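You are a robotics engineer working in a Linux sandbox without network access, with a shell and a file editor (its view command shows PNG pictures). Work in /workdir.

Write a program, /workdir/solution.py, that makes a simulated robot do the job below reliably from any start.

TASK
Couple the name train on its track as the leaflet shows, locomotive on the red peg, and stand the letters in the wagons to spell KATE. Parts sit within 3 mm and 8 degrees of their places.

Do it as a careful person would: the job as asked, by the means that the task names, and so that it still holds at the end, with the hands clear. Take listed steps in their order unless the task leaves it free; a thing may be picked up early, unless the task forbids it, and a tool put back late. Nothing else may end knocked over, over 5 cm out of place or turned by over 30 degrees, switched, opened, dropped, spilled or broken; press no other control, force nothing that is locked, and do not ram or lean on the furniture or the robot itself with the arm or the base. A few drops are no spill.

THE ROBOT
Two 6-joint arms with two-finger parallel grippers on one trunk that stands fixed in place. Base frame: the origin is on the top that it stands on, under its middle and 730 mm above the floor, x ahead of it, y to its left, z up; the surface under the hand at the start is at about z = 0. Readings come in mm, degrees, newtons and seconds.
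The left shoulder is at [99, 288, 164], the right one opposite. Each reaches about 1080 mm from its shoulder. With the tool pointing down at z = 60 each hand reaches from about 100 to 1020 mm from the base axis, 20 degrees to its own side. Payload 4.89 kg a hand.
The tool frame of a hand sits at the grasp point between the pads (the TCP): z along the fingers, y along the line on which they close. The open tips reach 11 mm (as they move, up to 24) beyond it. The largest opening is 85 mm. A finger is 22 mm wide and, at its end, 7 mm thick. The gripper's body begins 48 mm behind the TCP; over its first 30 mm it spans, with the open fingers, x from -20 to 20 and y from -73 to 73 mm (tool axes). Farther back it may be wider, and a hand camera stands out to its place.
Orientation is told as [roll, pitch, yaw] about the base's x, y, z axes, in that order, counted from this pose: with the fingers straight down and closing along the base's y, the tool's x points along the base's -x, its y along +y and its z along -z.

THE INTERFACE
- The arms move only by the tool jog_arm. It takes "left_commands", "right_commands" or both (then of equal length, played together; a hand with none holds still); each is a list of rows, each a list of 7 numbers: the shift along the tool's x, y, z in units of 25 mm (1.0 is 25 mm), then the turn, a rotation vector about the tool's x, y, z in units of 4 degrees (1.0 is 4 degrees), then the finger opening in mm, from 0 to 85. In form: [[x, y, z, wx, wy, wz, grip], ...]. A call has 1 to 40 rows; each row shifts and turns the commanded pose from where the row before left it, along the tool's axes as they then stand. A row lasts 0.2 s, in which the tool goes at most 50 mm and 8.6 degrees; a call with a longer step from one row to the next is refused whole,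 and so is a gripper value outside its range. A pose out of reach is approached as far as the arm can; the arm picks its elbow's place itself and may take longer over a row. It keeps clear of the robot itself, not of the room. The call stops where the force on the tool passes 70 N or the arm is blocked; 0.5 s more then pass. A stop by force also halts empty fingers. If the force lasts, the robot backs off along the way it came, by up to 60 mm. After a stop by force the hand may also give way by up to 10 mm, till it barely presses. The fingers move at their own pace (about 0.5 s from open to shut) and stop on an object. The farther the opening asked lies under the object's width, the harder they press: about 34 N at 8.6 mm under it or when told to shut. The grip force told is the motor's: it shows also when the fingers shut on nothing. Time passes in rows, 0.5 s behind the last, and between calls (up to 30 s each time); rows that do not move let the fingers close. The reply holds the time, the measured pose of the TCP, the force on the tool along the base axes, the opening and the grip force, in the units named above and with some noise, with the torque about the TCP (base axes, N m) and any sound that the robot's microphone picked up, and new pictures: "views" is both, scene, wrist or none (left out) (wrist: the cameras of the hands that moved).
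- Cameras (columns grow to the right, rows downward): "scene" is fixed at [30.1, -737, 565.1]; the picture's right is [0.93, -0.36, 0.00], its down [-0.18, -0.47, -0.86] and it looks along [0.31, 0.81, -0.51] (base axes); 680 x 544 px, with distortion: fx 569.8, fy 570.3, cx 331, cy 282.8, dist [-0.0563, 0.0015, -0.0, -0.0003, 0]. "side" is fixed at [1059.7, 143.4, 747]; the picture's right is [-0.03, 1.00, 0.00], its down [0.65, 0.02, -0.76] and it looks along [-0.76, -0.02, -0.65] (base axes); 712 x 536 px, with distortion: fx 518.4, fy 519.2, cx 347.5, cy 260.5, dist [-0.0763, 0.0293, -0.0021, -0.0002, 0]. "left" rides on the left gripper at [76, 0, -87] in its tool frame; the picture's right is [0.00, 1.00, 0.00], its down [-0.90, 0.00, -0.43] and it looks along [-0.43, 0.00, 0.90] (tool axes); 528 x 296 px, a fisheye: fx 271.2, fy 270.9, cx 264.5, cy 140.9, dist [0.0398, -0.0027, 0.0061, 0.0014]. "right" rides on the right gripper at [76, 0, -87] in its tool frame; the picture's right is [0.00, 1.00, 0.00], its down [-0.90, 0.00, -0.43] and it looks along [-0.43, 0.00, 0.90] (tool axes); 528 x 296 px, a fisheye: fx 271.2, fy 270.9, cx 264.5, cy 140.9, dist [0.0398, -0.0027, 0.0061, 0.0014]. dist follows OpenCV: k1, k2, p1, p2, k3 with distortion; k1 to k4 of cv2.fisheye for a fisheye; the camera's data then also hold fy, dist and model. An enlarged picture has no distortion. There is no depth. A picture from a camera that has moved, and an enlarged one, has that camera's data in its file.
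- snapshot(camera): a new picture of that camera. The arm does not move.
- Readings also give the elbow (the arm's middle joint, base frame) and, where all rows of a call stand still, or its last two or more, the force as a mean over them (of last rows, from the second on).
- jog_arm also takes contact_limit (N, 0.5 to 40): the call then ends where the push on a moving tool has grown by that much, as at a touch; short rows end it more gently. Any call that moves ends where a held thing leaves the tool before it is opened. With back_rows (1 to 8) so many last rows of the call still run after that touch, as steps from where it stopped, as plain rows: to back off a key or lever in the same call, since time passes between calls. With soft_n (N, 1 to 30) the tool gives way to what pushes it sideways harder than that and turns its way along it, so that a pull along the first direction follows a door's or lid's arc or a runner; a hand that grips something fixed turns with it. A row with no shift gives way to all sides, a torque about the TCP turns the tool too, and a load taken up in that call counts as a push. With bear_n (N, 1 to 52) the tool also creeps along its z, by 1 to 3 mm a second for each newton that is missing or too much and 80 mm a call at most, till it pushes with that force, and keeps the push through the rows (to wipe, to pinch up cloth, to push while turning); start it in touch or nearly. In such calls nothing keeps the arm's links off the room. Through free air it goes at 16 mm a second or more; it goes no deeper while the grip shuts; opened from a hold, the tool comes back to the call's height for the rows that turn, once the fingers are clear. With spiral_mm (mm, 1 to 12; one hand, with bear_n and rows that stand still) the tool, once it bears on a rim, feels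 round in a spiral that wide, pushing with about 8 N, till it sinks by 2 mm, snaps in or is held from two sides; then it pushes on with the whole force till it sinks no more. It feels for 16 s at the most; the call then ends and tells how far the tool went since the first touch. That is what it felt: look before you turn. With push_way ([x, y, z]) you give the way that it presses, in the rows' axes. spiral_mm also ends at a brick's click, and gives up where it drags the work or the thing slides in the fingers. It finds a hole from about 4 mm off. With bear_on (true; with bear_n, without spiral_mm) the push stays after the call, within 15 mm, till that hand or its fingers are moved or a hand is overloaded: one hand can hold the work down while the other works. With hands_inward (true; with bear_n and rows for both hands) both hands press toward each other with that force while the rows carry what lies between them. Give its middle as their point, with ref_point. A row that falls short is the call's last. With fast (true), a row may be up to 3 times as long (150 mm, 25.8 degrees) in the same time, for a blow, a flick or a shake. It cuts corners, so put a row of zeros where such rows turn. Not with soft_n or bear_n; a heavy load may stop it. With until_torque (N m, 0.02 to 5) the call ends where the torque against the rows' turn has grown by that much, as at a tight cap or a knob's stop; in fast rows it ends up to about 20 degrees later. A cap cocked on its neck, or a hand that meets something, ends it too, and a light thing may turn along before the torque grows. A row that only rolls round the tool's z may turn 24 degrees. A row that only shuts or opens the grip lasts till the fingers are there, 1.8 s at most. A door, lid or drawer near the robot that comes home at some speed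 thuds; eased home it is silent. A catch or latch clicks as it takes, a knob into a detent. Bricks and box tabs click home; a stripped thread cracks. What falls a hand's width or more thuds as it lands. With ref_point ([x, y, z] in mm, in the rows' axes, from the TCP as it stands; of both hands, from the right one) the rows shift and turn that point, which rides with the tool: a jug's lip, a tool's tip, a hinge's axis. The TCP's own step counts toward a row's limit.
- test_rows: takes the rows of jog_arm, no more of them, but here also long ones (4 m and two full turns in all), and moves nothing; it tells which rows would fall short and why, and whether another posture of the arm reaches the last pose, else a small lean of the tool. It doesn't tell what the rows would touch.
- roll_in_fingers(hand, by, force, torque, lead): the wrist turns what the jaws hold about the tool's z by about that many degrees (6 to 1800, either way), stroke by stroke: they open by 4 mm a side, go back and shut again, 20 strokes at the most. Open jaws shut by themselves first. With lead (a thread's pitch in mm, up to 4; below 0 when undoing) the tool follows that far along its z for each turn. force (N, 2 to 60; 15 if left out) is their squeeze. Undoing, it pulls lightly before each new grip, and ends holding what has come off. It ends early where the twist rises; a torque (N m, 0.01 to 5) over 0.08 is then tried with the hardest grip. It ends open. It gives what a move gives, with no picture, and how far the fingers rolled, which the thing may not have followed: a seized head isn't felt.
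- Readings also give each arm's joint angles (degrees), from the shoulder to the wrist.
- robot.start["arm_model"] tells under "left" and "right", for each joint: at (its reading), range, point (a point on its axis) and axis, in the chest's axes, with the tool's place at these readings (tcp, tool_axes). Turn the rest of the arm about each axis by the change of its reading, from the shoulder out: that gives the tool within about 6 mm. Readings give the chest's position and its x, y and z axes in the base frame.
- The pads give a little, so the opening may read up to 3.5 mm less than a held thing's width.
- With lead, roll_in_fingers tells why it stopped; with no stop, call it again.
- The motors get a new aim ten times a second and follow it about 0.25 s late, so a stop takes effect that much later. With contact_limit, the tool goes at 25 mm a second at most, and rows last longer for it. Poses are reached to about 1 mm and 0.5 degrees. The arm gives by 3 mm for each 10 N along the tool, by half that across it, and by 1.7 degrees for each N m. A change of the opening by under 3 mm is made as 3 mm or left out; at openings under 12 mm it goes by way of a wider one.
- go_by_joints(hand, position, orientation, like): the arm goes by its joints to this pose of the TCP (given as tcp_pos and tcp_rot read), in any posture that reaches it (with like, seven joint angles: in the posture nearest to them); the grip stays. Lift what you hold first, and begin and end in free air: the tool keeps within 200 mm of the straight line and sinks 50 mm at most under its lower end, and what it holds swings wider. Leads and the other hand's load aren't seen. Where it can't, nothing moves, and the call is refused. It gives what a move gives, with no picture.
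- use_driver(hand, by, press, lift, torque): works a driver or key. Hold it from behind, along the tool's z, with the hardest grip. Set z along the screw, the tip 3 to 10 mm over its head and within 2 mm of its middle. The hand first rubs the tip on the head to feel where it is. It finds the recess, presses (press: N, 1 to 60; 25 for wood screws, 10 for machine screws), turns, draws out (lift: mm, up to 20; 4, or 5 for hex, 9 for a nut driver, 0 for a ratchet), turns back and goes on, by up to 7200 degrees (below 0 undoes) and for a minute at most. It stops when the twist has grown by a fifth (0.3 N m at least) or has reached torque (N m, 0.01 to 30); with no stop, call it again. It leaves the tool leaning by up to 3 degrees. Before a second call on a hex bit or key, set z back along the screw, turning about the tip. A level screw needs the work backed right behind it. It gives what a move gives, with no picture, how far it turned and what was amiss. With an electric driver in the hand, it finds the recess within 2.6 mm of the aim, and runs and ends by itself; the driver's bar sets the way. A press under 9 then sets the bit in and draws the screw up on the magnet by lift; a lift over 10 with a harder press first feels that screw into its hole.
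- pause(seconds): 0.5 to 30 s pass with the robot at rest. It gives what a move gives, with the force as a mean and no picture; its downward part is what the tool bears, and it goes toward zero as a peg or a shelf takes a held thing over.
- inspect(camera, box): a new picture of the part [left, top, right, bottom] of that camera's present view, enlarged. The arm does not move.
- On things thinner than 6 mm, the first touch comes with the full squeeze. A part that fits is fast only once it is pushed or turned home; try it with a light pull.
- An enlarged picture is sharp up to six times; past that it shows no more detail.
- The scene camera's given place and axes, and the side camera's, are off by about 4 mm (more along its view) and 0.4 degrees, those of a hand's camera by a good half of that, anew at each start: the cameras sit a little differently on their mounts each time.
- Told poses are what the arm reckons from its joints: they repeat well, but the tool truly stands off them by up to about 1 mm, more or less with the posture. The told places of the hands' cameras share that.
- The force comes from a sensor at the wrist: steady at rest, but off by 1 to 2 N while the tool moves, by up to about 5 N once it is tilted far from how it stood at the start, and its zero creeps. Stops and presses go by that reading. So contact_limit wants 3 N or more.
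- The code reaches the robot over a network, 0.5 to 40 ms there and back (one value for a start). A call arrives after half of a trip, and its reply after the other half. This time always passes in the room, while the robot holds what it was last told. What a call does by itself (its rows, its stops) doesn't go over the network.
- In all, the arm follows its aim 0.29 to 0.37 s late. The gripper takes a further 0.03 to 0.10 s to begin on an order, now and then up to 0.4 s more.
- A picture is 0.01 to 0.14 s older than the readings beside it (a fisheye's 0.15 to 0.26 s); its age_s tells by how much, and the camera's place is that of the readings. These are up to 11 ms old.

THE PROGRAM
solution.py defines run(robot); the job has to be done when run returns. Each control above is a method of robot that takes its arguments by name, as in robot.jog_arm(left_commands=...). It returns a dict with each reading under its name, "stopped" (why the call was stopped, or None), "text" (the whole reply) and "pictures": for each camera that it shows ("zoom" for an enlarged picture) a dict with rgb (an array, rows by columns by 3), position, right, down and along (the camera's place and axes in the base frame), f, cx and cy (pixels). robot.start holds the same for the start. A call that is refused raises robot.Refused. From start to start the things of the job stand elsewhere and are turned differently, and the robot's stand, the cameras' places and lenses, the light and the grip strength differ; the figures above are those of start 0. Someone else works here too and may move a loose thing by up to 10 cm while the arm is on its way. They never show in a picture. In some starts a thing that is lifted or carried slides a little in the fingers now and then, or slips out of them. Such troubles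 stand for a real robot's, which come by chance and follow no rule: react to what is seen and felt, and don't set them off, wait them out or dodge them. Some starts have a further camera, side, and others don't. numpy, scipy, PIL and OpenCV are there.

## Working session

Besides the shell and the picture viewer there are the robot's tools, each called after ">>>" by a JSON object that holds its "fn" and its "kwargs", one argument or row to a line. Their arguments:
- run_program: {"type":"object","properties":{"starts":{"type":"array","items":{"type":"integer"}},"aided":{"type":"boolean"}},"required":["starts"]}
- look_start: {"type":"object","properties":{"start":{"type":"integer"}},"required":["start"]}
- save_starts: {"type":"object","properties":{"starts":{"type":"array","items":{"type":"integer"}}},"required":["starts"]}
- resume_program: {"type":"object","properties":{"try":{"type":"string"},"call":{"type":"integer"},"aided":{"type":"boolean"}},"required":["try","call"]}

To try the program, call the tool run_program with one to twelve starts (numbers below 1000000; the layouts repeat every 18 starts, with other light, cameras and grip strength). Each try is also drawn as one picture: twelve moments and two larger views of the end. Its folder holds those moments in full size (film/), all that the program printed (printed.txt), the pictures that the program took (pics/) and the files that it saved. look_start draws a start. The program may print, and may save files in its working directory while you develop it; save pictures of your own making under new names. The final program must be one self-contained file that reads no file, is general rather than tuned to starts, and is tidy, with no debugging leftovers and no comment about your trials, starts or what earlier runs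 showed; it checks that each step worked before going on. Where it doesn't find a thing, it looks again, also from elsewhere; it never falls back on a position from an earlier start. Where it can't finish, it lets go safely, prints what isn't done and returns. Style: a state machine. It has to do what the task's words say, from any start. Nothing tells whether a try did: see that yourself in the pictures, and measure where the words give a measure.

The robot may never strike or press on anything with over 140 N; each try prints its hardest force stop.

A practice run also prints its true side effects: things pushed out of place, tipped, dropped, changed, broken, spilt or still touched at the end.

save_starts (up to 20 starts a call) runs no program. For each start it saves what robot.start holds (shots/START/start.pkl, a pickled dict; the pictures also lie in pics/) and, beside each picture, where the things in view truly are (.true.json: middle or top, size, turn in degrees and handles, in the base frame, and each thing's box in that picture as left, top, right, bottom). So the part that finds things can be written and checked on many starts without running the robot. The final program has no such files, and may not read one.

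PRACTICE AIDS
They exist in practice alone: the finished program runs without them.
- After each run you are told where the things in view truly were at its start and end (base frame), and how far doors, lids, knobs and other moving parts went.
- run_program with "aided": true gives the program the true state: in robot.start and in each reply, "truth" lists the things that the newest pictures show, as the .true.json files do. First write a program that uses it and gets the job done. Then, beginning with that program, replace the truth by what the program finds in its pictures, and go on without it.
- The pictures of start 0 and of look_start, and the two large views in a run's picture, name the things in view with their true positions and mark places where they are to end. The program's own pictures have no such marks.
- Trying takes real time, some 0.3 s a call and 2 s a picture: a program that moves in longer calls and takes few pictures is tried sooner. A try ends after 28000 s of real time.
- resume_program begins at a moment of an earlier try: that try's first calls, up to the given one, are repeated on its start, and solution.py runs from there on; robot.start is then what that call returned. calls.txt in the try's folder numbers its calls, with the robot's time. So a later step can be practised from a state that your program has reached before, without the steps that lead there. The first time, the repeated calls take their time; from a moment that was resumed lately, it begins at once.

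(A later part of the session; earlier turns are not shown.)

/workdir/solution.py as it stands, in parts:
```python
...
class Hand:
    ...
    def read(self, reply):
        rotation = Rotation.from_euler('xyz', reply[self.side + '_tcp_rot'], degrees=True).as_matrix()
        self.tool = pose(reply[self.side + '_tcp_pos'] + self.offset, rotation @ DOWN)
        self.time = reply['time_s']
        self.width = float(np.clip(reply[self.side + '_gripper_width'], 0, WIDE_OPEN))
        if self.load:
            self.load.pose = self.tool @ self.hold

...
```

```bash
cd /workdir && cat src/e_cell.py
```

```text
# ------------------------------------------------------------------------------------- train

STEPS = ['locomotive'] + ['wagon'] * len(WORD) + list(WORD)
TRACK_SLACK = [1.5, 1.5, 0.7, 0.15, 0.1, 0.25]
PLAY = [2.5, 0.7, 0.3, 0.4, 0.3, 1.2]
SEATED = spread_of([1.5, 1.5, 1.5, 2, 2, 2])


class Train:
    """The track and the parts that are in their places on it, by the number of their step."""

    def __init__(self, track):
        self.track, self.anchor, self.parts = track, track.pose, {}

    @staticmethod
    def step_before(step):
        """The step whose part the one of this step is joined to; below zero for the track."""
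        return step - (len(WORD) if STEPS[step] in WORD else 1)

    def is_ready_for(self, step):
        return step not in self.parts and (step == 0 or self.step_before(step) in self.parts)

    def joined_to(self, step):
        """The steps whose parts would be dragged along if the part of this one were lifted."""
        return [later for later in self.parts if self.step_before(later) >= step]

    def goal(self, step):
        """Where the part of a step belongs: on the track with its ring on the last peg, or in its wagon's slot."""
        support = self.parts.get(self.step_before(step))
        if STEPS[step] in WORD:
            return (support.pose if support else self.goal(self.step_before(step))) @ pose(SLOT_FLOOR * Z)
        ring = np.array([TRACK_PEG + 2 * sum(HITCH[kind] for kind in STEPS[:step]), 0, GROOVE_FLOOR])
        if support:
            peg_at = apply(inverse(self.track.pose) @ support.pose, HITCH[support.kind] * X)
            ring[:2] = np.clip(ring[0], peg_at[0] - 0.3, peg_at[0] + 0.3), peg_at[1] / 2
        return self.track.pose @ pose(ring + HITCH[STEPS[step]] * X)

    def is_home(self, step, part):
        return within(self.goal(step), part.pose, 2.0 if part.kind in HITCH else 3.5, 5)

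    def move_to(self, where):
        """Takes the track, with all that is on it, to be at this pose."""
        change = where @ inverse(self.track.pose)
        for thing in (self.track, *self.parts.values()):
            thing.pose = change @ thing.pose

    def measure_track(self, view):
        """The track as a picture of its peg shows it. Its long edges fit anywhere, so all places along it are tried."""
        seen = view.find(self.track, [self.track.pose], 12, spread_of([20, 20, 6, 1, 1, 3]), 1)
        return best_of(view.fit(self.track, spread_of([1] * 6), seen.pose @ pose(along * X)) for along in range(-21, 22, 3))

    def locate(self, view):
        """Measures where on the table the track lies now, since it may have been pushed; tells whether it was seen."""
        pivot, spread = self.track.landmark, spread_of(TRACK_SLACK, self.anchor[:3, :3])
        push = offset_of(self.measure_track(view).pose, self.anchor, pivot) * (1, 1, 0, 0, 0, 1)
        seen = best_of(view.fit(self.track, spread, start) for start in (self.anchor, nudged(self.anchor, push, pivot)))
        if seen.merit > PLAIN:
            self.move_to(seen.pose)
            self.anchor = seen.pose
        return seen.merit > PLAIN

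    def sight(self, view, step):
        """Measures the track and what the part of this step is joined to; tells whether they are as known."""
        axes, before = self.anchor[:3, :3], self.step_before(step)
        seen = view.fit(self.track, spread_of(TRACK_SLACK, axes), self.anchor)
        found = seen.merit > GOOD_ENOUGH
        if found:
            self.move_to(seen.pose)
        if before in self.parts:
            support = self.parts[before]
            seen = view.fit(support, spread_of(PLAY, axes), self.goal(before))
            if seen.merit > GOOD_ENOUGH:
                # The track's long edges do not tell where along it the camera is, but a vehicle does.
                self.move_to(shifted(self.track.pose, axes[:, 0] * (axes[:, 0] @ (seen.middle - support.middle))))
                support.pose = seen.pose
            found = seen.merit > GOOD_ENOUGH or found and seen.shown < 0.15
        return found

    def shows_home(self, view, step, part):
        """Whether the picture shows this part in the place of this step, and the right way round."""
        view.blockers.append(part)
        self.sight(view, step)
        seen = view.fit(part, SEATED, self.goal(step))
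        from_the_side = abs(unit(view.eye - seen.middle) @ seen.pose[:3, 1]) > 0.25
        if seen.merit < PLAIN or (from_the_side and part.kind not in TWO_FACED
                                  and view.fit(part, SEATED, seen.half_turned()).merit > seen.merit + 0.05):
            return False
        part.pose = seen.pose
        return self.is_home(step, part)


# --------------------------------------------------------------------------------- workplace

TRAVEL_HEIGHT, LEAST_CARRY = 100.0, 58.0
CROSSINGS = [(0, False), (40, False), (120, False), (0, True), (210, False), (40, True), (310, False)]
MOST_WAYS = 4
ALL_ROUND = np.arange(0, 360, 30)
FIRST_VIEWS = [(445, 0), (215, 0), (215, 210), (445, 210), (445, 420), (215, 420),
               (445, -210), (215, -210), (215, -420), (445, -420)]
FURTHER_VIEWS = list(itertools.product((100, 330, 570), range(-525, 526, 210)))
BOARD_VIEWS = np.array([(330, -330, 0), (330, 330, 0)])
SPOTS = list(itertools.product(range(180, 560, 30), range(-420, 421, 30)))
MAST = beads((-35, 0, 20), (-35, 0, 800), 3, 40)


class Workplace:
    """What is known of the table, and how the hands get about on it without touching anything."""

    def __init__(self, robot):
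        self.hands = [Hand(robot, side) for side in ('left', 'right')]
        self.leaflet = self.train = None
        self.loose, self.boards = [], []
        self.clutter = {}
        self.used_eyes = []

    @property
    def fixtures(self):
        train = [self.train.track, *self.train.parts.values()] if self.train else []
        return train + ([self.leaflet] if self.leaflet else [])

    @property
    def time(self):
        return max(hand.time for hand in self.hands)

    @property
    def loads(self):
        return [hand.load for hand in self.hands if hand.load]

    @property
    def loose_parts(self):
        return [thing for thing in self.loose if thing.kind in STEPS]

    def other(self, hand):
        return self.hands[hand is self.hands[0]]

    def room(self, hand, tool, opening, load=(), absent=None, handled=None):
        """How much more room than it needs the arm has at this pose, with the other arm at rest.

        load holds the balls of what is carried, in the tool's frame. The absent thing counts as gone,
        and the fingers may touch the handled one, but not the boards beside it.
        """
        posture = hand.linkage.posture(tool)
        if posture is None:
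            return -np.inf
        fingers, palm = carried(tool, np.vstack([finger_balls(round(opening)), *load])), carried(tool, PALM_BALLS)
        gripper, arm = np.vstack([fingers, palm]), np.vstack([palm, posture.wrist, posture.forearm])
        rooms = [room_between(gripper, posture.root) - 22, room_between(posture.wrist, posture.root) - 30,
                 room_between(np.vstack([fingers, arm]), self.other(hand).balls_at_rest) - 25, room_between(arm, MAST),
                 room_between(gripper, posture.forearm), (arm[:, 2] - arm[:, 3]).min() - BOARD_HEIGHT - 4]
        for thing in self.fixtures + self.loose + (self.boards if handled else []):
            if thing is not absent:
                rooms.append(thing.room_to(arm) - (9 if thing is self.leaflet else 6))
                if thing is not handled:
                    rooms.append(thing.room_to(fingers) - (5 if thing is self.leaflet else 1))
        return min(rooms)

    def carry_height(self, tool, absent):
        """How high a load has to be to pass all parts near this pose. It is carried no higher, since it may slip."""
        parts = [thing for thing in (*self.loose, *self.train.parts.values()) if thing is not absent]
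        tops = [part.corners[:, 2].max() for part in parts if np.linalg.norm(part.middle[:2] - tool[:2, 3]) < 170]
        return max([LEAST_CARRY] + [top + 16 for top in tops])

    def ways(self, hand, start, goal, opening, load=(), absent=None):
        """Clear paths that rise from start, cross above the parts and come down on the goal, the lowest first."""
        def raised(tool, extra):
            height = self.carry_height(tool, absent) if extra is None else TRAVEL_HEIGHT + extra
            balls = carried(tool, np.vstack([finger_balls(round(opening)), PALM_BALLS, *load]))
            return shifted(tool, max(0.0, height - (balls[:, 2] - balls[:, 3]).min()) * Z)

        def is_clear(path, least, load):
            return all(self.room(hand, tool, opening, load, absent) >= least for tool in path)

        if hand.linkage.posture(goal) is None:
            return
        leaving, arriving = (min(0.0, self.room(hand, tool, opening, (), absent) - 1) for tool in (start, goal))
        for extra, detour in [(None, False)] * len(load) + CROSSINGS:
            up, over = raised(start, extra), raised(goal, extra)
            stations = [up, hand.halfway, over] if detour else [up, over]
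            cross = [raised(tool, extra) for a, b in itertools.pairwise(stations) for tool in hand.linkage.route(a, b)]
            cross = [tool for a, b in itertools.pairwise([up, *cross]) for tool in line(a, b, LONGEST_ROW[0])]
            rise, sink = line(start, up), line(over, goal)
            if is_clear(cross, min(leaving, arriving), load) and is_clear(rise, leaving, ()) and is_clear(sink, arriving, ()):
                yield rise + [up] + cross + [over] + sink

    def travel(self, hand, goal):
        """Takes the hand to the goal; tells whether there was a way."""
        other = self.other(hand)
        if goal is not hand.rest:
            self.park(other)
        load = [carried(inverse(hand.tool), hand.load.balls)] if hand.load else []
        for path in itertools.islice(self.ways(hand, hand.aim, goal, max(hand.width, hand.opening), load), MOST_WAYS):
            apart = min(room_between(hand.balls(tool), other.balls(other.tool)) for tool in path[::-2])
            if apart > 10 and hand.reaches(path):
                if not hand.follow(path):
                    raise Mishap('the arm was stopped on its way')
                return True
        return False

    def park(self, hand):
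        if not within(hand.tool, hand.rest, 10, 10) and not self.travel(hand, hand.rest):
            raise Mishap(f'the {hand.side} arm finds no way to its rest')

    def view(self, hand, target, radius):
        postures = filter(None, (each.linkage.posture(each.tool) for each in self.hands))
        return hand.view(target, radius, [Screen(posture.root) for posture in postures] + self.fixtures + self.loads)

    def look(self, target, radius, distance, slant, bearings=ALL_ROUND, hands=None):
        """Goes to see the target from one of these bearings, by choice from a new place; returns a View or None."""
        def hand_effort(hand):
            at_rest = within(hand.tool, hand.rest, 10, 10)
            return np.linalg.norm(target - hand.linkage.foot) + 250 * at_rest + 1000 * bool(hand.load)

        def tool_effort(tool):
            used = sum(np.linalg.norm(eye - (tool @ hand.mount)[:3, 3]) < 50 for eye in self.used_eyes)
            return hand.linkage.effort(hand.aim, tool) + angle_between(tool[:3, 2], -Z) / 4 + 50 * used

        for hand in hands or sorted(self.hands, key=hand_effort):
            directions = [turn(Z, bearing) @ turn(Y, slant) @ -Z for bearing in bearings]
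            tools = [hand.aiming_at(target, direction, distance, over) for direction in directions for over in (False, True)]
            tools = (tool for tool in sorted(tools, key=tool_effort) if self.sees(hand, tool, target))
            for tool in itertools.islice(tools, 5):
                if self.travel(hand, tool):
                    if not hand.load and hand.opening < WIDE_OPEN:
                        hand.grip(WIDE_OPEN)
                    self.used_eyes.append((hand.tool @ hand.mount)[:3, 3])
                    return self.view(hand, target, radius)
        return None

    def sees(self, hand, tool, target):
        """Whether the hand has room at this pose, and a free sight of the target from there."""
        if self.room(hand, tool, WIDE_OPEN) < 12:
            return False
        sight = beads((tool @ hand.mount)[:3, 3], target, 10, 20)
        arms = np.vstack([hand.linkage.posture(tool).root, self.other(hand).balls_at_rest])
        return room_between(sight, arms) > 0 and not (self.leaflet and self.leaflet.room_to(sight) < 0)

    def overlook(self, place, slant):
        """Takes note of all that lies round this place on the table; returns the View or None."""
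        view = self.look(np.r_[place, 20.0], 175, 450, slant)
        if view:
            self.take_note(view)
            self.clutter.update(view.clutter(SPOTS, 48))
        return view

    def take_note(self, view, sought=None):
        """Brings the list of loose things up to date with a picture, in which the sought one ought to show."""
        shown = [thing for thing in self.loose if thing is sought or view.shows(thing.corners).mean() > 0.9]
        self.loose = [thing for thing in self.loose if thing not in shown]
        again = [view.find(thing, [thing.pose], 8, LOOSE / 4, 1) for thing in shown]
        found = [thing for kind in (*HITCH, *LETTER_PAINTS) for thing in view.discover(kind)]
        for thing in sorted(found + again, key=lambda thing: -thing.merit):
            rivals = [old for old in self.loose if coincide(old, thing) or old.kind == thing.kind != 'wagon']
            if thing.merit > 0.7 * GOOD_ENOUGH and self.is_loose(thing) and all(old.merit < thing.merit for old in rivals):
                self.loose = [old for old in self.loose if old not in rivals] + [thing]

    def is_loose(self, thing):
        parts = self.train.parts.values() if self.train else []
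        return not any(coincide(thing, part) for part in (*parts, *self.loads))

    def topmost(self, part):
        """The loose part that has to be lifted off this one first, else this one itself."""
        for _ in STEPS:
            points = np.vstack([apply(part.pose, part.shape.edges), part.middle])
            above = np.insert(np.vstack([points + lift * Z for lift in (3, 6, 9)]), 3, 0.0, axis=1)
            part = next((thing for thing in self.loose_parts if thing is not part and thing.room_to(above) < -1.2), part)
        return part

    def avoid(self, place):
        self.clutter = {spot: clutter for spot, clutter in self.clutter.items() if np.linalg.norm(spot - place[:2]) > 70}

    def free_spots(self, near):
        """Places on the table that looked bare and have room round them, the best first."""
        spots = [spot for spot, clutter in self.clutter.items() if clutter < 0.03
                 and all(thing.room_to(np.array([[*spot, 25, 35]])) > 30 for thing in self.fixtures + self.loose)]
        return sorted(spots, key=lambda spot: np.linalg.norm(spot - near[:2]) + 1e4 * self.clutter[spot])


def coincide(a, b):
    """Whether two sightings are so near that they cannot be two things."""
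    return np.linalg.norm(a.middle - b.middle) < (23 if (a.kind in HITCH) == (b.kind in HITCH) else 12)


# ---------------------------------------------------------------------------------- planning

HOVER = 55.0
DRAG = 40.0
MOST_LEAN = 64.0
MOST_DEAD_ENDS = 3


@dataclass
class Plan:
    """How a part is moved: to its place in the train, or first to the pose called stop; a grasp of no width drags it."""
    hand: Hand
    grasp: Grasp
    stop: np.ndarray = None


class Planner:
    """Chooses the hand and the grasp for a part; tried lists (where the part lay, grasp) of earlier plans."""

    def __init__(self, place, part, tried):
        self.place, self.part, self.dead_ends = place, part, Counter()
        self.tried = [grasp for middle, grasp in tried if grasp and np.linalg.norm(middle - part.middle) < 15]

    def plan(self, goal):
        """A way to the goal, else to a stop from which it can be reached; with no goal, to any free spot."""
        return next((plan for plan in self.plans(goal) if self.can_do(plan, goal if plan.stop is None else plan.stop)), None)

    def plans(self, goal):
        """All plans, the plainest first; where several tries have come to nothing, the others move up."""
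        part = self.part
        picks = self.picks(grasps_of(part.kind), part.pose, part)
        if len(self.tried) % 5 == 4:
            yield from self.drags()
        if goal is not None:
            yield from self.direct(picks, goal)
        if len(self.tried) < 2:
            yield from self.indirect(picks, goal)
        picks = sorted(picks + self.picks(pinches_of(part.kind), part.pose, part), key=lambda pick: pick[0])
        yield from self.indirect(picks, goal)
        yield from self.drags()

    def picks(self, grasps, where, handled=None):
        """The hands and grasps that have room at the part in this pose, with what speaks against each."""
        picks = []
        for hand, grasp in itertools.product(self.place.hands, grasps):
            room = self.room_at(hand, grasp, where, grasp.opening, handled)
            if room >= 0:
                cost = grasp.cost + 1.4 * sum(map(grasp.likeness, self.tried)) + 2 * max(0, 1 - room / 8)
                picks.append((cost + self.strain(hand, where @ grasp.tool), hand, grasp))
        return sorted(picks, key=lambda pick: pick[0])

    def room_at(self, hand, grasp, where, opening, handled=None):
        """The least room that the hand has in coming to the part in this pose and closing on it."""
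        tool = where @ grasp.tool
        tips, bottom = carried(tool, finger_balls(grasp.width)), apply(where, self.part.shape.corners)[:, 2].min()
        if angle_between(tool[:3, 2], -Z) > MOST_LEAN or (tips[:, 2] - tips[:, 3]).min() < bottom + 0.5:
            return -np.inf
        room = np.inf
        for back, width in ((0, grasp.width), (0, opening), (HOVER / 2, opening), (HOVER, opening)):
            if room >= 0:
                room = min(room, self.place.room(hand, backed(tool, back), width, (), None if handled else self.part, handled))
        return room

    @staticmethod
    def strain(hand, tool):
        return 6 * max(0, hand.linkage.posture(tool).stretch - 0.6) + max(0, angle_between(tool[:3, 2], -Z) - 25) / 20

    def fits(self, hand, grasp, where):
        """Whether the hand has room to put the part down at this pose and to let go."""
        return self.room_at(hand, grasp, where, grasp.width + 10) >= 0

    def direct(self, picks, goal):
        picks = [(cost + self.strain(hand, goal @ grasp.tool), hand, grasp) for cost, hand, grasp in picks if self.fits(hand, grasp, goal)]
        return [Plan(hand, grasp) for _, hand, grasp in sorted(picks, key=lambda pick: pick[0])[:12]]

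    def lie(self, up):
        """How far the part is from standing when this direction of it points up; a flat letter counts as farther."""
        return angle_between(up, Z) + 60 * abs(up[1]) * (self.part.kind not in HITCH)

    def stops(self, where, picks, spots, worst):
        """For the part in this pose: plans that put it on one of the spots, and the pose in which it then rests.

        The most upright come first. It may be let go a little tipped, the way in which its base is wide, since it rocks back.
        """
        shape, axes = self.part.shape, where[:3, :3]
        for rest in (rest for rest in shape.rests if self.lie(rest) < worst):
            for tip in (0, -19, 19) if abs(rest[1]) < 0.5 and rest[2] > -0.5 else (0,):
                up = turn(X if self.part.kind in HITCH else Y, tip) @ rest
                suited = [(hand, grasp) for _, hand, grasp in picks if angle_between(grasp.tool[:3, 2], -up) < MOST_LEAN]
                for spot, yaw in itertools.product(spots, (0, 45, -45, 90, -90, 135, -135, 180)):
                    stop = shape.lying(spot, turn(Z, yaw) @ swing(axes @ up, Z) @ axes)
                    promising = [pick for pick in suited if self.dead_ends[pick] < MOST_DEAD_ENDS][:10]
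                    plans = (Plan(hand, grasp, stop) for hand, grasp in promising if self.fits(hand, grasp, stop))
                    if plans := list(itertools.islice(plans, 2)):
                        yield plans, shape.lying(spot, swing(stop[:3, :3] @ rest, Z) @ stop[:3, :3])

    def indirect(self, picks, goal=None):
        """Plans that put the part on a free spot: upright if it can be, else nearer to that, else as it lies."""
        part = self.part
        spots = self.place.free_spots(part.middle if goal is None else (part.middle + goal[:3, 3]) / 2)[:12]
        for plans, settled in self.stops(part.pose, picks, spots, self.lie(part.pose[2, :3]) + 25):
            if goal is None or self.leads_on(settled, goal):
                yield from plans

    def leads_on(self, where, goal):
        """Whether the part can be taken from this pose to its goal, or at least be turned toward upright."""
        picks, spot = self.picks(grasps_of(self.part.kind), where), apply(where, self.part.shape.middle)[:2]
        return (any(self.fits(hand, grasp, goal) for _, hand, grasp in picks)
                or any(self.stops(where, picks, [spot], self.lie(where[2, :3]) - 30)))

    def drags(self):
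        """Plans that set the shut fingers on the part and draw it along, to where it has the most room first."""
        def room(shift):
            return min(thing.room_to(part.balls + np.r_[shift, 0]) for thing in others if thing is not part)

        part, place = self.part, self.place
        others = place.fixtures + place.loose + (place.boards if part.corners[:, 2].min() < BOARD_HEIGHT / 2 else [])
        shifts = [DRAG * turn(Z, bearing) @ X for bearing in range(0, 360, 15)]
        shifts = [shift for shift in shifts if min(room(share * shift) for share in (0.2, 0.5, 1)) > min(room(0 * X), 0) - 0.5]
        tops = apply(part.pose, part.shape.skin[part.shape.normals @ part.pose[2, :3] > 0.5])
        for shift in sorted(shifts, key=room, reverse=True)[sum(not grasp.width for grasp in self.tried)::2]:
            grasps = []
            for top, lean, spin in itertools.product(tops[::len(tops) // 12 + 1], (0, 20, 40), range(0, 360, 45)):
                tool = backed(pose(top, turn(np.cross(Z, shift), lean) @ turn(Z, spin) @ DOWN), finger_reach(0))
                tool = shifted(tool, -part.room_to(carried(tool, finger_balls(0))) * Z)
                grasps.append(Grasp(inverse(part.pose) @ tool, 0, 0.0, np.linalg.norm(top - part.middle - shift / 4) / 6 + lean / 20))
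            plans = (Plan(hand, grasp, shifted(part.pose, shift)) for _, hand, grasp in self.picks(grasps, part.pose, part))
            yield from itertools.islice((plan for plan in plans if self.fits(plan.hand, plan.grasp, plan.stop)), 3)

    def can_do(self, plan, where):
        """Whether there are ways to the part and on from there, and the arm reaches all along them."""
        def first_in_reach(paths):
            for path in itertools.islice(paths, MOST_WAYS):
                self.place.park(self.place.other(hand))
                if hand.reaches(path):
                    return path
            return None

        hand, grasp, part = plan.hand, plan.grasp, self.part
        at_part, at_end = part.pose @ grasp.tool, where @ grasp.tool
        above, load = backed(at_part, HOVER), [carried(inverse(at_part), part.balls)]
        there = first_in_reach(way + line(above, at_part) for way in self.place.ways(hand, hand.aim, above, grasp.opening))
        self.dead_ends[hand, grasp] += 1 if there else MOST_DEAD_ENDS
        return there and first_in_reach(there + way for way in self.place.ways(hand, at_part, at_end, grasp.width, load, part))
```

```bash
cd /workdir && cat src/f_job.py; cat dev/trace.py
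```

```text
# --------------------------------------------------------------------------------------- job

MOST_STATES = 500
MOST_SECONDS = 3000
TRIES_PER_STEP = 20
SEARCHES_PER_STEP = 3
MOST_RESEATS = 3
GRIPPED = [0.8, 0.5, 2, 1.2, 1, 1]
TWISTED = [6, 0.5, 6, 3, 12, 1.5]
LOWERINGS = [((0, 0), 9), ((0, 0), 14), ((1, 0), 14), ((-1, 0), 14), ((0, 0.9), 14), ((0, -0.9), 14)]


class Job:
    """The state machine. Each state is a method that returns the next one."""

    def __init__(self, robot):
        self.robot, self.place = robot, Workplace(robot)
        self.step = self.part = self.plan = None
        self.origin = self.last_seen = self.reading = None
        self.tries, self.searches = Counter(), Counter()
        self.tried, self.handled, self.troubles = [], {}, {}
        self.setbacks, self.inspected = 0, False

    @property
    def train(self):
        return self.place.train

    def run(self):
        state = self.begin
        for _ in range(MOST_STATES):
            try:
                state = state()
            except (Mishap, self.robot.Refused) as mishap:
                self.troubles[self.step] = str(mishap)
                state = self.begin if self.step is None else self.recover
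            if not state:
                return
        self.finish()

    def start_over(self, trouble):
        """Notes why this try at the part came to nothing."""
        self.troubles[self.step] = trouble
        self.tried.append((self.part.middle, None))
        return self.choose

    # Getting to know the table

    def begin(self):
        """Lifts the hands above all that stands on the table."""
        self.tries[None] += 1
        if self.tries[None] > SEARCHES_PER_STEP:
            return self.finish
        for hand in self.place.hands:
            hand.follow(line(hand.aim, shifted(hand.aim, max(0.0, 400 - hand.aim[2, 3]) * Z)))
        return self.survey if self.place.leaflet else self.find_leaflet

    def find_leaflet(self):
        """Finds the leaflet's stand, which the arms have to keep clear of."""
        best = Thing('leaflet', None)
        for y, slant in ((0, 40), (-120, 32), (120, 32), (-300, 36), (300, 36)):
            view = self.place.look(np.array([590.0, y, 110]), 330, 600, slant, (180, 165, 195))
            if view:
                poses = [pose((x, y + aside, 0), turn(Z, yaw))
                         for x in range(400, 651, 30) for aside in range(-200, 201, 50) for yaw in range(-120, -55, 5)]
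                best = best_of([best, view.find(Thing('leaflet', None), poses, 30, LEVEL)])
            if best.merit > 0.6:
                break
        self.place.leaflet = best if best.merit > 0.3 else None
        return self.survey

    def survey(self):
        """Looks over the table for the parts and the track."""
        views = (self.place.overlook(spot, 18) for spot in FIRST_VIEWS)
        track = best_of(track for view in views if view for track in view.discover('track'))
        if not track:
            return self.find_track
        self.place.train = Train(track)
        return self.calibrate

    def find_track(self):
        """Looks for the track all over the table; what is on it is taken to have moved with it."""
        for spot in views_round(self.train.track.landmark if self.train else np.array(FIRST_VIEWS[0])):
            view = self.place.overlook(spot, 28)
            track = view and best_of(view.discover('track'))
            if track:
                self.place.train = self.train or Train(track)
                self.train.move_to(track.pose)
                self.place.loose = list(filter(self.place.is_loose, self.place.loose))
                return self.calibrate
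        raise Mishap('the track was not found')

    def calibrate(self):
        """Has each hand look at the red peg from four sides, to learn how its camera sits."""
        track, found = self.train.track, False
        for hand in self.place.hands[::-1]:
            views = (self.look_at_peg(bearing + np.array([-20, 0, 20]), [hand]) for bearing in (0, 90, 180, 270))
            looks = [(view.camera, self.train.measure_track(view)) for view in views if view]
            least = max([0.45] + [0.75 * seen.merit for _, seen in looks])
            if looks := [(camera, seen) for camera, seen in looks if seen.merit > least]:
                self.train.move_to(hand.calibrate(track, looks))
                self.train.anchor, found = track.pose, True
        if not found:
            raise Mishap('the track is not where it was')
        return self.inspect if self.train.parts else self.find_boards

    def find_boards(self):
        """Finds the boards that the parts are laid out on, since a finger must not come down on one."""
        self.place.boards = []
        for spot in BOARD_VIEWS:
            view = self.place.look(spot, 330, 600, 15)
            poses = [pose(spot + aside, turn(Z, yaw)) for aside in box((-90, 0, 90), (-90, 0, 90), (0,)) for yaw in range(45, 135, 3)]
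            if view and (board := view.find(Thing('board', None), poses, 50, LEVEL)).merit > GOOD_ENOUGH:
                # It counts as a little lower than it is, so that the fingers may come close to its top.
                self.place.boards.append(Thing('board', shifted(board.pose, -3 * Z)))
        return self.choose

    def look_at_peg(self, bearings=ALL_ROUND, hands=None):
        return self.place.look(apply(self.train.track.pose, (TRACK_PEG + 25, 0, 14)), 70, 230, 24, bearings, hands)

    # Fetching a part

    def choose(self):
        """Takes up the first step that is not done, with the likeliest part for it or with one that is in its way."""
        if self.place.loads:
            return self.resume
        steps = [step for step in range(len(STEPS)) if self.train.is_ready_for(step)
                 and self.tries[step] < TRIES_PER_STEP and self.searches[step] < SEARCHES_PER_STEP]
        if not steps or self.place.time > MOST_SECONDS:
            return self.finish if self.inspected else self.inspect
        self.step = steps[0]
        self.tries[self.step] += 1
        self.part = min(self.candidates(), key=self.awkwardness, default=None)
        if not self.part:
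            return self.search
        if not self.seems_home(self.part) or len(self.tried) >= MOST_RESEATS:
            self.place.loose += [self.train.parts.pop(later) for later in self.train.joined_to(self.step)]
            self.part = self.place.topmost(self.in_the_way() or self.part)
        return self.examine

    def in_the_way(self):
        """Another loose part that lies in the place of this step, if there is one."""
        place = Thing(STEPS[self.step], self.train.goal(self.step)).balls
        return next((thing for thing in self.place.loose_parts if thing is not self.part and thing.room_to(place) < 1), None)

    def candidates(self):
        return [thing for thing in self.place.loose if thing.kind == STEPS[self.step]]

    def awkwardness(self, part):
        failures = sum(np.linalg.norm(middle - part.middle) < 15 for middle, _ in self.tried)
        distance = np.linalg.norm(part.middle - self.train.goal(self.step)[:3, 3])
        return 0 if self.seems_home(part) else distance + 200 * failures + 1500 * max(0, 0.55 - part.merit)

    def search(self):
        """Looks over the table again, beginning where the part was last seen."""
        for spot in views_round(self.train.track.middle if self.last_seen is None else self.last_seen):
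            self.place.overlook(spot, 22 + 6 * self.searches[self.step])
            if any(thing.merit > GOOD_ENOUGH for thing in self.candidates()):
                return self.choose
        self.searches[self.step] += 1
        self.troubles[self.step] = 'the part was not found'
        return self.choose

    def examine(self):
        """Looks at the part and its neighbours from near by, if it can from before one of its sides."""
        old, self.last_seen = self.part, self.part.middle
        view = self.place.look(old.middle, 105, 280, 36, old.sides) or self.place.look(old.middle, 105, 330, 20)
        if not view:
            return self.start_over('no hand finds a way to look at the part')
        self.place.take_note(view, old)
        part = best_of(thing for thing in self.place.loose if thing.kind == old.kind and coincide(thing, old))
        if not part or part.merit < GOOD_ENOUGH:
            return self.start_over('the part is no longer where it was')
        self.part = part
        self.settle_reading()
        if self.seems_home(part):
            return self.accept if self.train.shows_home(view, self.step, part) else self.make_plan
        return self.choose if self.train.joined_to(self.step) else self.make_plan

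    def settle_reading(self):
        """A and T look the same from both sides; they are taken to face the way that K did, or as they were left."""
        part = self.part
        if part.kind == 'K' and self.reading is None:
            self.reading = part.pose
        elif part.kind in TWO_FACED:
            known = self.handled[part.kind].pose if part.kind in self.handled else self.reading
            if known is not None and part.pose[:3, 0] @ known[:3, 0] < 0:
                part.pose = part.half_turned()

    def seems_home(self, part):
        return part.kind == STEPS[self.step] and within(self.train.goal(self.step), part.pose, 7, 14)

    def can_go_home(self):
        return self.part.kind == STEPS[self.step] and self.train.is_ready_for(self.step) and not self.in_the_way()

    def make_plan(self):
        """Finds a hand and a grasp that take the part to its place, else to where it can be taken anew."""
        self.plan = Planner(self.place, self.part, self.tried).plan(self.train.goal(self.step) if self.can_go_home() else None)
        if not self.plan:
            return self.start_over('no hand finds a way to take the part')
        self.tried.append((self.part.middle, self.plan.grasp))
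        return self.pick

    def pick(self):
        """Looks once more from just above the part, takes it, and lifts it."""
        hand, grasp, part = self.plan.hand, self.plan.grasp, self.part
        hand.opening = grasp.opening
        if not self.place.travel(hand, backed(part.pose @ grasp.tool, HOVER)):
            return self.start_over('the hand finds no way to the part')
        view = self.place.view(hand, part.middle, 1.3 * part.shape.radius)
        seen = view.find(part, [part.pose, part.half_turned()] if part.kind == 'wagon' else [part.pose], 10, LOOSE / 4, 2)
        if seen.merit < GOOD_ENOUGH or not within(seen.pose, part.pose, 7, 8):
            return self.start_over('the part is no longer where it was')
        joined = view.fit(part, part.spread + ARM_ERROR)
        part.pose = (joined if joined.merit > seen.merit - 0.06 else seen).pose
        self.origin, self.setbacks, self.inspected = part.pose, 0, False

        tool = part.pose @ grasp.tool
        if not grasp.width:
            return self.drag
        if hand.feel_to(backed(tool, 35), 5) > 2 or hand.feel_to(tool, 2.5) > 2.5:
            raise Mishap('the fingers met something on their way to the part')
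        hand.grip(0.0)
        if abs(hand.width - grasp.width) > 4:
            raise Mishap('the fingers did not close on the part as meant')
        if self.train.joined_to(self.step) or self.seems_home(part) and self.in_the_way():
            return self.reseat
        hand.take(part, inverse(grasp.tool))
        self.place.loose.remove(part)
        self.handled[part.kind] = part
        short = hand.feel_to(shifted(hand.aim, 14 * (part.pose[:3, 2] if part.tilt < 12 else Z)), 3, 15)
        self.check_load()
        if short > 5:
            self.release(hand)
            return self.start_over('the part did not come free')
        return self.put_in_place if self.plan.stop is None else self.set_down

    def reseat(self):
        """Sets the part straight and presses it home. It is not lifted, since others may be joined to it."""
        for height in (3, -1.5):
            self.plan.hand.feel_to(shifted(self.train.goal(self.step) @ self.plan.grasp.tool, height * Z), 1.2, 9)
        return self.let_go

    def drag(self):
        """Bears on the part with the shut fingers and draws it to where it has more room."""
        hand, part = self.plan.hand, self.part
        tool, shift = part.pose @ self.plan.grasp.tool, (self.plan.stop - part.pose)[:3, 3] * (1, 1, 0)
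        if hand.feel_to(shifted(tool, 6 * Z), 4) > 3:
            raise Mishap('the fingers met something on their way to the part')
        hand.feel_to(shifted(tool, -5 * Z), 1.2, 4)
        hand.follow(line(hand.aim, shifted(hand.aim, shift), 1.5), bear_n=5, push_way=list(-hand.aim[2, :3]))
        part.pose = self.plan.stop
        hand.feel_to(shifted(hand.aim, 30 * Z), 5, 15)
        return self.choose

    # Putting it down

    def has_load(self):
        return bool(self.place.loads) and abs(self.plan.hand.width - self.plan.grasp.width) < 5

    def check_load(self):
        if not self.has_load():
            raise Mishap('the part has left the fingers')

    def sight_load(self, view):
        """Measures how the part sits in the fingers: as it was gripped, or slid down, or twisted."""
        hand, part = self.plan.hand, self.part
        self.check_load()
        axes, gripped = hand.tool[:3, :3], hand.tool @ inverse(self.plan.grasp.tool)
        seen = max((view.fit(part, spread_of(GRIPPED, axes), shifted(gripped, -slide * Z)) for slide in (0, 3.5, 7)),
                   key=lambda thing: thing.merit - 0.015 * gap(thing.pose, part.pose)[0])
        poses = [nudged(gripped, np.r_[depth * axes[:, 2], pitch * axes[:, 1]], part.landmark)
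                 for pitch in range(-30, 31, 6) for depth in (0, 6)]
        twisted = view.find(part, poses, 10, spread_of(TWISTED, axes), 5)
        # A letter in its usual grip is seen edge on, where a wrong pose can match nearly as well.
        if twisted.merit > seen.merit + (0.3 if self.plan.grasp.width < 10 else 0.08):
            seen = twisted
        if seen.merit > GOOD_ENOUGH:
            hand.take(part, inverse(hand.tool) @ seen.pose)

    def sight_joint(self):
        """Measures the held part and its place in one picture."""
        joint = apply(self.train.goal(self.step), (-HITCH[self.part.kind] / 2, 0, 15) if self.part.kind in HITCH else (0, 0, 5))
        view = self.place.view(self.plan.hand, (joint + self.part.middle) / 2, 62)
        self.sight_load(view)
        if not self.train.sight(view, self.step):
            raise Mishap('the train is not where it was')

    def tool_for(self, where, height):
        """The tool pose that holds the part so far above this pose."""
        return shifted(where @ inverse(self.plan.hand.hold), height * Z)

    def tool_over_goal(self, offset, height):
        return self.tool_for(self.train.goal(self.step) @ pose((*offset, 0)), height)

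    def put_in_place(self):
        """Lines the part up over its place and lowers it by feel, until it is seen to be home."""
< truncated lines 299-347 >
...stop is None:
            raise Mishap('the hand finds no way to a free spot')
        self.sight_load(self.place.view(hand, self.part.middle, 1.3 * self.part.shape.radius))
        if hand.feel_to(self.tool_for(stop, BOARD_HEIGHT + 5), 4) > 3:
            self.place.avoid(self.part.middle)
            raise Mishap('the part met something above a free spot')
        hand.feel_to(self.tool_for(stop, -3), 1.2, 4)
        self.check_load()
        self.release(hand)
        return self.choose

    def release(self, hand):
        """Opens the fingers a little and draws them back."""
        part, hand.load = hand.load, None
        if part:
            part.merit, self.last_seen = 1.0, part.middle
            self.place.loose.append(part)
        hand.grip(min(max(hand.width + 10, hand.opening), WIDE_OPEN))
        hand.feel_to(backed(hand.aim, 50), 5, 15)

    # Setting things right, and ending

    def recover(self):
        """Frees the hands after a mishap."""
        near_train = fallen = False
        for hand in self.place.hands:
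            hand.follow([hand.aim])
            if hand.tool[2, 3] < 400 and self.train.track.room_to(np.array([[*hand.tool[:2, 3], 10, 50]])) < 0:
                near_train, self.last_seen = True, hand.tool[:3, 3]
            if hand.load and not self.has_load():
                fallen, self.last_seen, hand.load = True, hand.tool[:3, 3], None
            if hand.tool[2, 3] < TRAVEL_HEIGHT + 12:
                if hand.load:
                    hand.feel_to(shifted(hand.aim, 30 * Z), 5, 15)
                else:
                    self.release(hand)
        return self.look_round if near_train or fallen else self.choose

    def look_round(self):
        """Takes note of what lies where the mishap was, and farther off until a fallen part is found."""
        for spot in views_round(self.last_seen)[:5]:
            self.place.overlook(spot, 22)
            things = [*self.place.loose, *self.place.loads, *self.train.parts.values()]
            if sum(thing.kind == self.part.kind and thing.merit > GOOD_ENOUGH for thing in things) >= STEPS.count(self.part.kind):
                break
        return self.inspect if self.train.track.room_to(np.array([[*self.last_seen[:2], 10, 80]])) < 0 else self.choose

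    def resume(self):
        """Goes on with a part that is still in hand: to its place once more, else to a free spot."""
        self.setbacks += 1
        if self.setbacks == 1 and self.plan.stop is None and self.can_go_home():
            return self.put_in_place
        return self.set_down if self.setbacks < 6 else self.finish

    def inspect(self):
        """Looks at the track and at each part of the train; what is not in its place counts as loose again."""
        views = (self.look_at_peg() for _ in range(3))
        if not any(self.train.locate(view) for view in views if view):
            return self.find_track
        for step, part in sorted(self.train.parts.items()):
            views = (self.place.look(part.middle, 70, 260, 35, part.sides) for _ in range(3))
            if not any(self.train.shows_home(view, step, part) for view in views if view):
                self.place.loose.append(self.train.parts.pop(step))
                self.troubles[step] = 'the part is not in its place'
        self.inspected = True
        return self.choose

    def finish(self):
        """Puts down what is still held, takes the hands away, and tells what is not done."""
        for hand in sorted(self.place.hands, key=lambda hand: hand.tool[2, 3]):
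            with contextlib.suppress(Mishap, self.robot.Refused):
                if hand.load:
                    hand.feel_to(shifted(hand.aim, -hand.load.corners[:, 2].min() * Z), 2, 5)
                    self.release(hand)
                self.place.park(hand)
        for step, kind in enumerate(STEPS):
            if not self.train or step not in self.train.parts:
                name = f'wagon {step}' if kind == 'wagon' else f'letter {kind}' if kind in WORD else kind
                print(f'Not done: {name}:', self.troubles.get(step if self.train else None, 'an earlier step was not done'))


def views_round(place):
    """This place, then all places from which the table is looked over, the nearest first."""
    return [place[:2], *sorted(FIRST_VIEWS + FURTHER_VIEWS, key=lambda spot: np.linalg.norm(spot - place[:2]))]


def run(robot):
    Job(robot).run()


# ---- dev tracing
import time as _time, pickle as _pickle, sys as _sys
DEV_SECONDS, DEV_EXTRA = 1700, 24
DEV_DRAG = 0.0
DEV_LETGO = (0.0, 0.0, 0)  # chance per carry of a vehicle, of a letter, and most times: practice of the recovery
np.set_printoptions(suppress=True, linewidth=200)
_T = dict(n=0, t=0.0, view=None, items=[], log=open('trace.txt', 'w'), truth=None, t0=_time.time())
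def _log(*a):
    print(f"[{_T['t']:.0f}]", *a, file=_T['log'], flush=True)
def _desc(t):
    R = t.pose[:3, :3]
    return f"{t.kind} {t.middle.round(1)} yaw {np.degrees(np.arctan2(R[1,0],R[0,0])):.1f} tilt {t.tilt:.1f}"
def _flush():
    v = _T['view']
    if v is None: return
    im = cv2.resize(v._rgb, None, fx=1.5, fy=1.5, interpolation=cv2.INTER_CUBIC)
    for kind, p, known, text in _T['items']:
        t = Thing(kind, p)
        P = apply(p, t.shape.edges[t.shape.edges_from(apply(inverse(p), v.eye))])
        keep = v.blockers; v.blockers = [Thing(b.kind, q, b.shape) for b, q in v._blockers if b is not known] + v._screens
        for u in v.project(P[v.shows(P)]):
            cv2.circle(im, tuple(((u + .5) * 24 - 8).astype(int)), 12, (255, 0, 255), -1, cv2.LINE_AA, 4)
        v.blockers = keep
        cv2.putText(im, text, tuple((v.project(t.landmark) * 1.5).clip(30, 700).astype(int)), 0, 0.7, (255, 255, 0), 2)
    cv2.imwrite(f"v{v._n:03d}.jpg", im[:, :, ::-1], [cv2.IMWRITE_JPEG_QUALITY, 85])
    _T['view'], _T['items'] = None, []
def _wrap(cls, name, after):
    f = getattr(cls, name)
    def g(self, *a, **k):
        r = f(self, *a, **k); after(self, r, *a, **k); return r
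    g.__name__ = name; setattr(cls, name, g)
def _view_init(self, r, picture, camera, blockers=()):
    _flush(); _T['n'] += 1; self._n = _T['n']; self._rgb = picture['rgb']; _T['view'] = self
    self._screens = [b for b in blockers if isinstance(b, Screen)]; blockers = [b for b in blockers if not isinstance(b, Screen)]; self._blockers = [(b, b.pose.copy()) for b in blockers]
    _pickle.dump(dict(png=cv2.imencode('.png', picture['rgb'])[1], f=picture['f'], cx=picture['cx'], cy=picture['cy'], camera=camera, width=_T.get('width'),
                      blockers=[(b.kind, b.pose) for b in blockers], state=_T.get('state'), part=_T['job'].part and (_T['job'].part.kind, _T['job'].part.pose), hold=_T['job'].plan and inverse(_T['job'].plan.grasp.tool), tool=_T.get('tool'), step=_T['job'].step), open(f"v{self._n:03d}.pkl", 'wb'))
    _log('  view', self._n)
_wrap(View, '__init__', _view_init)
_depth = [0]
def _traced(name):
    f = getattr(View, name)
    def g(self, known, *a, **k):
        _depth[0] += 1
        try: r = f(self, known, *a, **k)
        finally: _depth[0] -= 1
        if not _depth[0]:
            if known.pose is not None:
                ref = a[1] if name == 'fit' and len(a) > 1 else known.pose
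                _log(f'    {name} {known.kind} s{r.merit:.2f} sh{r.shown:.2f} d', to_twist(inverse(ref) @ r.pose).round(2))
                _T['items'] = [i for i in _T['items'] if i[2] is not known]
            elif r.merit > 0.3: _log(f'    seen {_desc(r)} s{r.merit:.2f} sh{r.shown:.2f}')
            if known.pose is not None or r.merit > 0.3: _T['items'].append((known.kind, r.pose, known, f'{r.merit:.2f}'))
        return r
    setattr(View, name, g)
_traced('fit'); _traced('find')
_wrap(Hand, 'feel_to', lambda s, r, goal, *a, **k: _log(f'  feel {s.side} to {goal[:3,3].round(1)} off {(s.tool-goal)[:3,3].round(1)} F {_T["F"][s.side]}'))
_wrap(Hand, 'grip', lambda s, r, o: _log(f'  grip {o:.0f} -> {s.width} F {_T["F"][s.side]}'))
_wrap(Hand, 'reaches', lambda s, r, p: r or _log('  unreachable', s.side, p[-1][:3, 3].round(), _T['text'][:110]))
_wrap(Workplace, 'travel', lambda s, r, h, g, *a, **k: _log(f'  travel {h.side} {g[:3,3].round()} tilt {angle_between(g[:3,2],-Z):.0f} {r}'))
_cal = Hand.calibrate
def _calibrate(self, track, looks):
    m = self.mount; r = _cal(self, track, looks); _log('  mount', self.side, len(looks), to_twist(inverse(m) @ self.mount).round(2), self.offset.round(1), _desc(Thing('track', r))); return r
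Hand.calibrate = _calibrate
_hv = Hand.view
def _hand_view(self, *a, **k):
    _T['width'] = self.width; _T['tool'] = self.tool; return _hv(self, *a, **k)
Hand.view = _hand_view
_wrap(Train, 'is_home', lambda s, r, step, part: gap(s.goal(step), part.pose)[0] > 30 or _log('  home?', r, part.kind, to_twist(inverse(s.goal(step)) @ part.pose).round(2)))
def _so(s, r, trouble): print(f"[{_T['t']:.0f}] over step {s.step}: {trouble}"); _log('  OVER', trouble)
_wrap(Job, 'start_over', _so)
def _state(name):
    f = getattr(Job, name)
    def g(self):
        _T['state'] = name; _T['job'] = self
        extra = ''
        if name in ('examine', 'make_plan'): extra = _desc(self.part) + f' up {self.part.pose[2,:3].round(2)}'
        if name == 'pick':
            G = self.plan.grasp; extra = f"{self.plan.hand.side} w{G.width} o{G.opening} cost {G.cost:.1f} z {G.tool[:3,2].round(2)} x {G.tool[:3,0].round(2)} stop {None if self.plan.stop is None else self.plan.stop[:3,3].round()}"
        if name == 'drag': print(f"[{_T['t']:.0f}] drag"); extra = (self.plan.stop - self.part.pose)[:3, 3].round()
        if name in ('recover', 'search', 'find_track', 'reseat') or name == 'begin' and self.troubles: extra = self.troubles.get(self.step, ''); print(f"[{_T['t']:.0f}] {name} step {self.step}: {extra}")
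        _log(name.upper(), f'step {self.step} call {_T.get("calls")}', extra)
        if name == 'choose' and (_T['t'] > DEV_SECONDS or sum(self.tries.values()) - 1 - len(self.train.parts) > DEV_EXTRA): print('dev abort'); return None
        return f(self)
    g.__name__ = name; setattr(Job, name, g)
for _n in ('begin find_leaflet survey calibrate choose search examine make_plan pick put_in_place set_down let_go accept recover look_round inspect resume finish find_track find_boards drag reseat').split():
    if hasattr(Job, _n): _state(_n)
_put = Job.put_in_place
def _put_in_place(self):
    if 'rng' not in _T: _T['rng'] = np.random.default_rng(int(self.robot.start['pictures']['scene']['rgb'].sum())); _T['lets'] = []
    rng, hand, P = _T['rng'], self.plan.hand, self.place
    if len(_T['lets']) < DEV_LETGO[2] and self.step not in _T['lets'] and rng.random() < DEV_LETGO[self.part.kind in WORD]:
        _T['lets'].append(self.step)
        for _ in range(10):
            u = rng.random(); others = [t for t in P.loose if t.kind in LETTER_PAINTS and t.kind in 'KATE']
            if u < 0.6: spot = apply(self.train.track.pose, (rng.uniform(-120, 190), rng.choice((-1, 1)) * rng.uniform(33, 55), 0))
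            elif u < 0.8 and P.leaflet: spot = apply(P.leaflet.pose, (rng.uniform(-200, 200), rng.uniform(-35, 0), 0))
            elif P.boards: spot = apply(P.boards[0].pose, turn(Z, 0) @ (rng.uniform(-130, 130), rng.uniform(-150, 150), 0)); spot[1] = P.boards[0].corners[:, 1].max() + rng.uniform(-10, 30)
            else: continue
            R = turn(Z, rng.uniform(-70, 70)) @ turn(rng.normal(size=3) * (1, 1, 0), 20) @ hand.tool[:3, :3]
            tool = pose(np.r_[spot[:2], 0] - R @ (inverse(hand.tool) @ np.r_[self.part.middle, 1])[:3] + 120 * Z, R)
            if P.room(hand, tool, 40) > 3 and P.travel(hand, tool):
                hand.grip(min(hand.width + 25, 85)); _T['drag'] = rng.random() < DEV_DRAG
                print(f"[{_T['t']:.0f}] practice let go of {self.part.kind} at", spot[:2].round())
                raise Mishap('practice')
    return _put(self)
_put_in_place.__name__ = 'put_in_place'; Job.put_in_place = _put_in_place
_plans = Planner.plans
def _dev_plans(self, goal):
    if _T.pop('drag', False): yield from self.drags()
    yield from _plans(self, goal)
Planner.plans = _dev_plans
DEV_UPSET = ('late', 'apart', 'push')
_line_up, _sight, _accept = Job.line_up, Train.sight, Job.accept
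def _mode():
    if 'mode' not in _T:
        _T['mode'] = DEV_UPSET[int(_T['job'].robot.start['pictures']['scene']['rgb'].sum()) % len(DEV_UPSET)] if DEV_UPSET else None
        if _T['mode']: print('practice upset:', _T['mode'])
    return _T['mode']
def _dev_line_up(self, offset, moves):
    if _mode() in ('early', 'late', 'apart') and self.step == 1 and moves > 1 and not _T.get('upset'):
        _T['upset'] = True; offset = offset - np.array([2.1, 0])
    return _line_up(self, offset, moves)
def _dev_sight(self, view, step):
    return _sight(self, view, step) or _T.get('mode') in ('late', 'apart') and step == 1 and _T['state'] == 'put_in_place'
def _dev_accept(self):
    if _mode() == 'apart': globals()['MOST_RESEATS'] = 0
    r = _accept(self)
    if _mode() == 'push' and self.step == 1 and not _T.get('upset'):
        _T['upset'] = True; P, hand = self.place, self.plan.hand
        for along, side, spin in itertools.product((120, 60, 0), (1, -1), (0, 180)):
            at = shifted(self.train.track.pose @ pose((along, 56 * side, 0), turn(Z, spin) @ DOWN), (finger_reach(0) + 4) * Z)
            hand.opening = 0.0
            if P.room(hand, at, 0) > 1 and P.travel(hand, shifted(at, 60 * Z)):
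                hand.feel_to(at, 4); hand.feel_to(shifted(at, -side * 21 * self.train.track.pose[:3, 1]), 1.5, 25)
                print(f"[{_T['t']:.0f}] practice push of the track"); hand.feel_to(at, 3); hand.feel_to(shifted(at, 60 * Z), 5); break
    return r
_dev_accept.__name__ = 'accept'; Job.line_up, Train.sight, Job.accept = _dev_line_up, _dev_sight, _dev_accept
class _Robot:
    def __init__(self, robot): self._r = robot; self.start = robot.start; self.Refused = robot.Refused
    def __getattr__(self, name):
        def call(**k):
            _T['calls'] = _T.get('calls', 0) + 1
            r = getattr(self._r, name)(**k)
            if 'bear_n' in k: _log('  BEAR', r['text'][:420].replace('\n', ' | '))
            _T['t'] = r.get('time_s', _T['t']); _T['text'] = r['text']
            if 'left_ft_force' in r: _T['F'] = {s: r[s + '_ft_force'] for s in ('left', 'right')}
            if r['stopped']: _log('  STOPPED', r['stopped'][:150])
            snd = [f'{a}: {b}' for a, b in r.items() if 'sound' in a or 'heard' in a or 'microphone' in a]
            if snd: _log('  SOUND', snd)
            return r
        return call
_run = run
def run(robot):
    try:
        _run(_Robot(robot))
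    finally:
        _flush(); j = _T['job']
```

```bash
cd /workdir && sed -n 295,352p src/f_job.py; dev/build.sh; rm -f trace.txt; python3 -m pyflakes solution.py 2>&1 | head; grep -n "print\|open(" solution.py
```

```text
        return self.tool_for(self.train.goal(self.step) @ pose((*offset, 0)), height)

    def put_in_place(self):
        """Lines the part up over its place and lowers it by feel, until it is seen to be home."""
        hand = self.plan.hand
        behind = np.array([self.part.kind in HITCH, 0])
        if not self.place.travel(hand, self.tool_over_goal(6 * behind, 40)):
            raise Mishap('the hand finds no way to the train')
        self.sight_joint()
        self.line_up(6 * behind, 1)
        for nudge, force in LOWERINGS:
            # A ring that comes down ahead of its peg tips the vehicle before it, so it is kept a little behind.
            self.line_up(nudge + 0.3 * behind, 3)
            hand.feel_to(shifted(hand.aim, (self.tool_over_goal(nudge, -1.5) - hand.tool)[2, 3] * Z), 1.2, force)
            self.sight_joint()
            if self.train.is_home(self.step, self.part):
                return self.let_go
            hand.follow(line(hand.aim, shifted(hand.aim, (self.tool_over_goal(nudge, 13) - hand.tool)[2, 3] * Z), 3))
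            self.sight_joint()
        raise Mishap('the part does not go into its place')

    def line_up(self, offset, moves):
        """Brings the part to just above its place, looking anew after each move."""
        hand = self.plan.hand
        for _ in range(moves):
            above = self.tool_over_goal(offset, 13)
            if np.linalg.norm((above - hand.tool)[:2, 3]) < 0.55 and within(above, hand.tool, 2, 0.8):
                return
            if hand.feel_to(above @ inverse(hand.tool) @ hand.aim, 4) > 3:
                raise Mishap('the part met something above its place')
            self.sight_joint()

    def let_go(self):
        """Lets go, and sees that the part stays where it belongs."""
        hand, part = self.plan.hand, self.part
        self.release(hand)
        view = self.place.view(hand, part.middle, 70)
        return self.accept if self.train.shows_home(view, self.step, part) else self.start_over('the part did not stay in its place')

    def accept(self):
        self.place.loose.remove(self.part)
        self.train.parts[self.step] = self.part
        self.tried, self.place.used_eyes, self.last_seen = [], [], None
        return self.choose

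    def set_down(self):
        """Puts the part on the table: where it was planned, else on any free spot, else where it came from."""
        hand = self.plan.hand
        others = Planner(self.place, self.part, []).indirect([(0, hand, self.plan.grasp)])
        stops = itertools.chain([] if self.setbacks else [self.plan.stop],
                                (plan.stop for plan in itertools.islice(others, 24)), [self.origin])
        stop = next((stop for stop in stops if self.place.travel(hand, self.tool_for(stop, BOARD_HEIGHT + 25))), None)
        if stop is None:
            raise Mishap('the hand finds no way to a free spot')
        self.sight_load(self.place.view(hand, self.part.middle, 1.3 * self.part.shape.radius))
        if hand.feel_to(self.tool_for(stop, BOARD_HEIGHT + 5), 4) > 3:
            self.place.avoid(self.part.middle)
            raise Mishap('the part met something above a free spot')
1884 solution.py
python3.13: No module named pyflakes
1875:                print(f'Not done: {name}:', self.troubles.get(step if self.train else None, 'an earlier step was not done'))
```

```bash
cd /workdir; python3 - <<'E'
import ast, re, collections
src = open('solution.py').read()
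t = ast.parse(src)
defs = [n.name for n in ast.walk(t) if isinstance(n, (ast.FunctionDef, ast.ClassDef))]
defs += [x.id for n in t.body if isinstance(n, ast.Assign) for tg in n.targets for x in ast.walk(tg) if isinstance(x, ast.Name)]
defs += [a.asname or a.name for n in t.body if isinstance(n, (ast.Import, ast.ImportFrom)) for a in n.names]
defs += list({n.attr for n in ast.walk(t) if isinstance(n, ast.Attribute) and isinstance(n.ctx, ast.Store)})
for d in sorted(set(defs)):
    if len(re.findall(r'\b' + re.escape(d) + r'\b', src)) < 2: print('unused', d)
print(max(map(len, src.splitlines())))
E
md5sum solution.py; cp solution.py /tmp/solution_final_candidate.py
```

```text
143
d2b27485a57b58c238a6d1e1c3d122ba  solution.py
```

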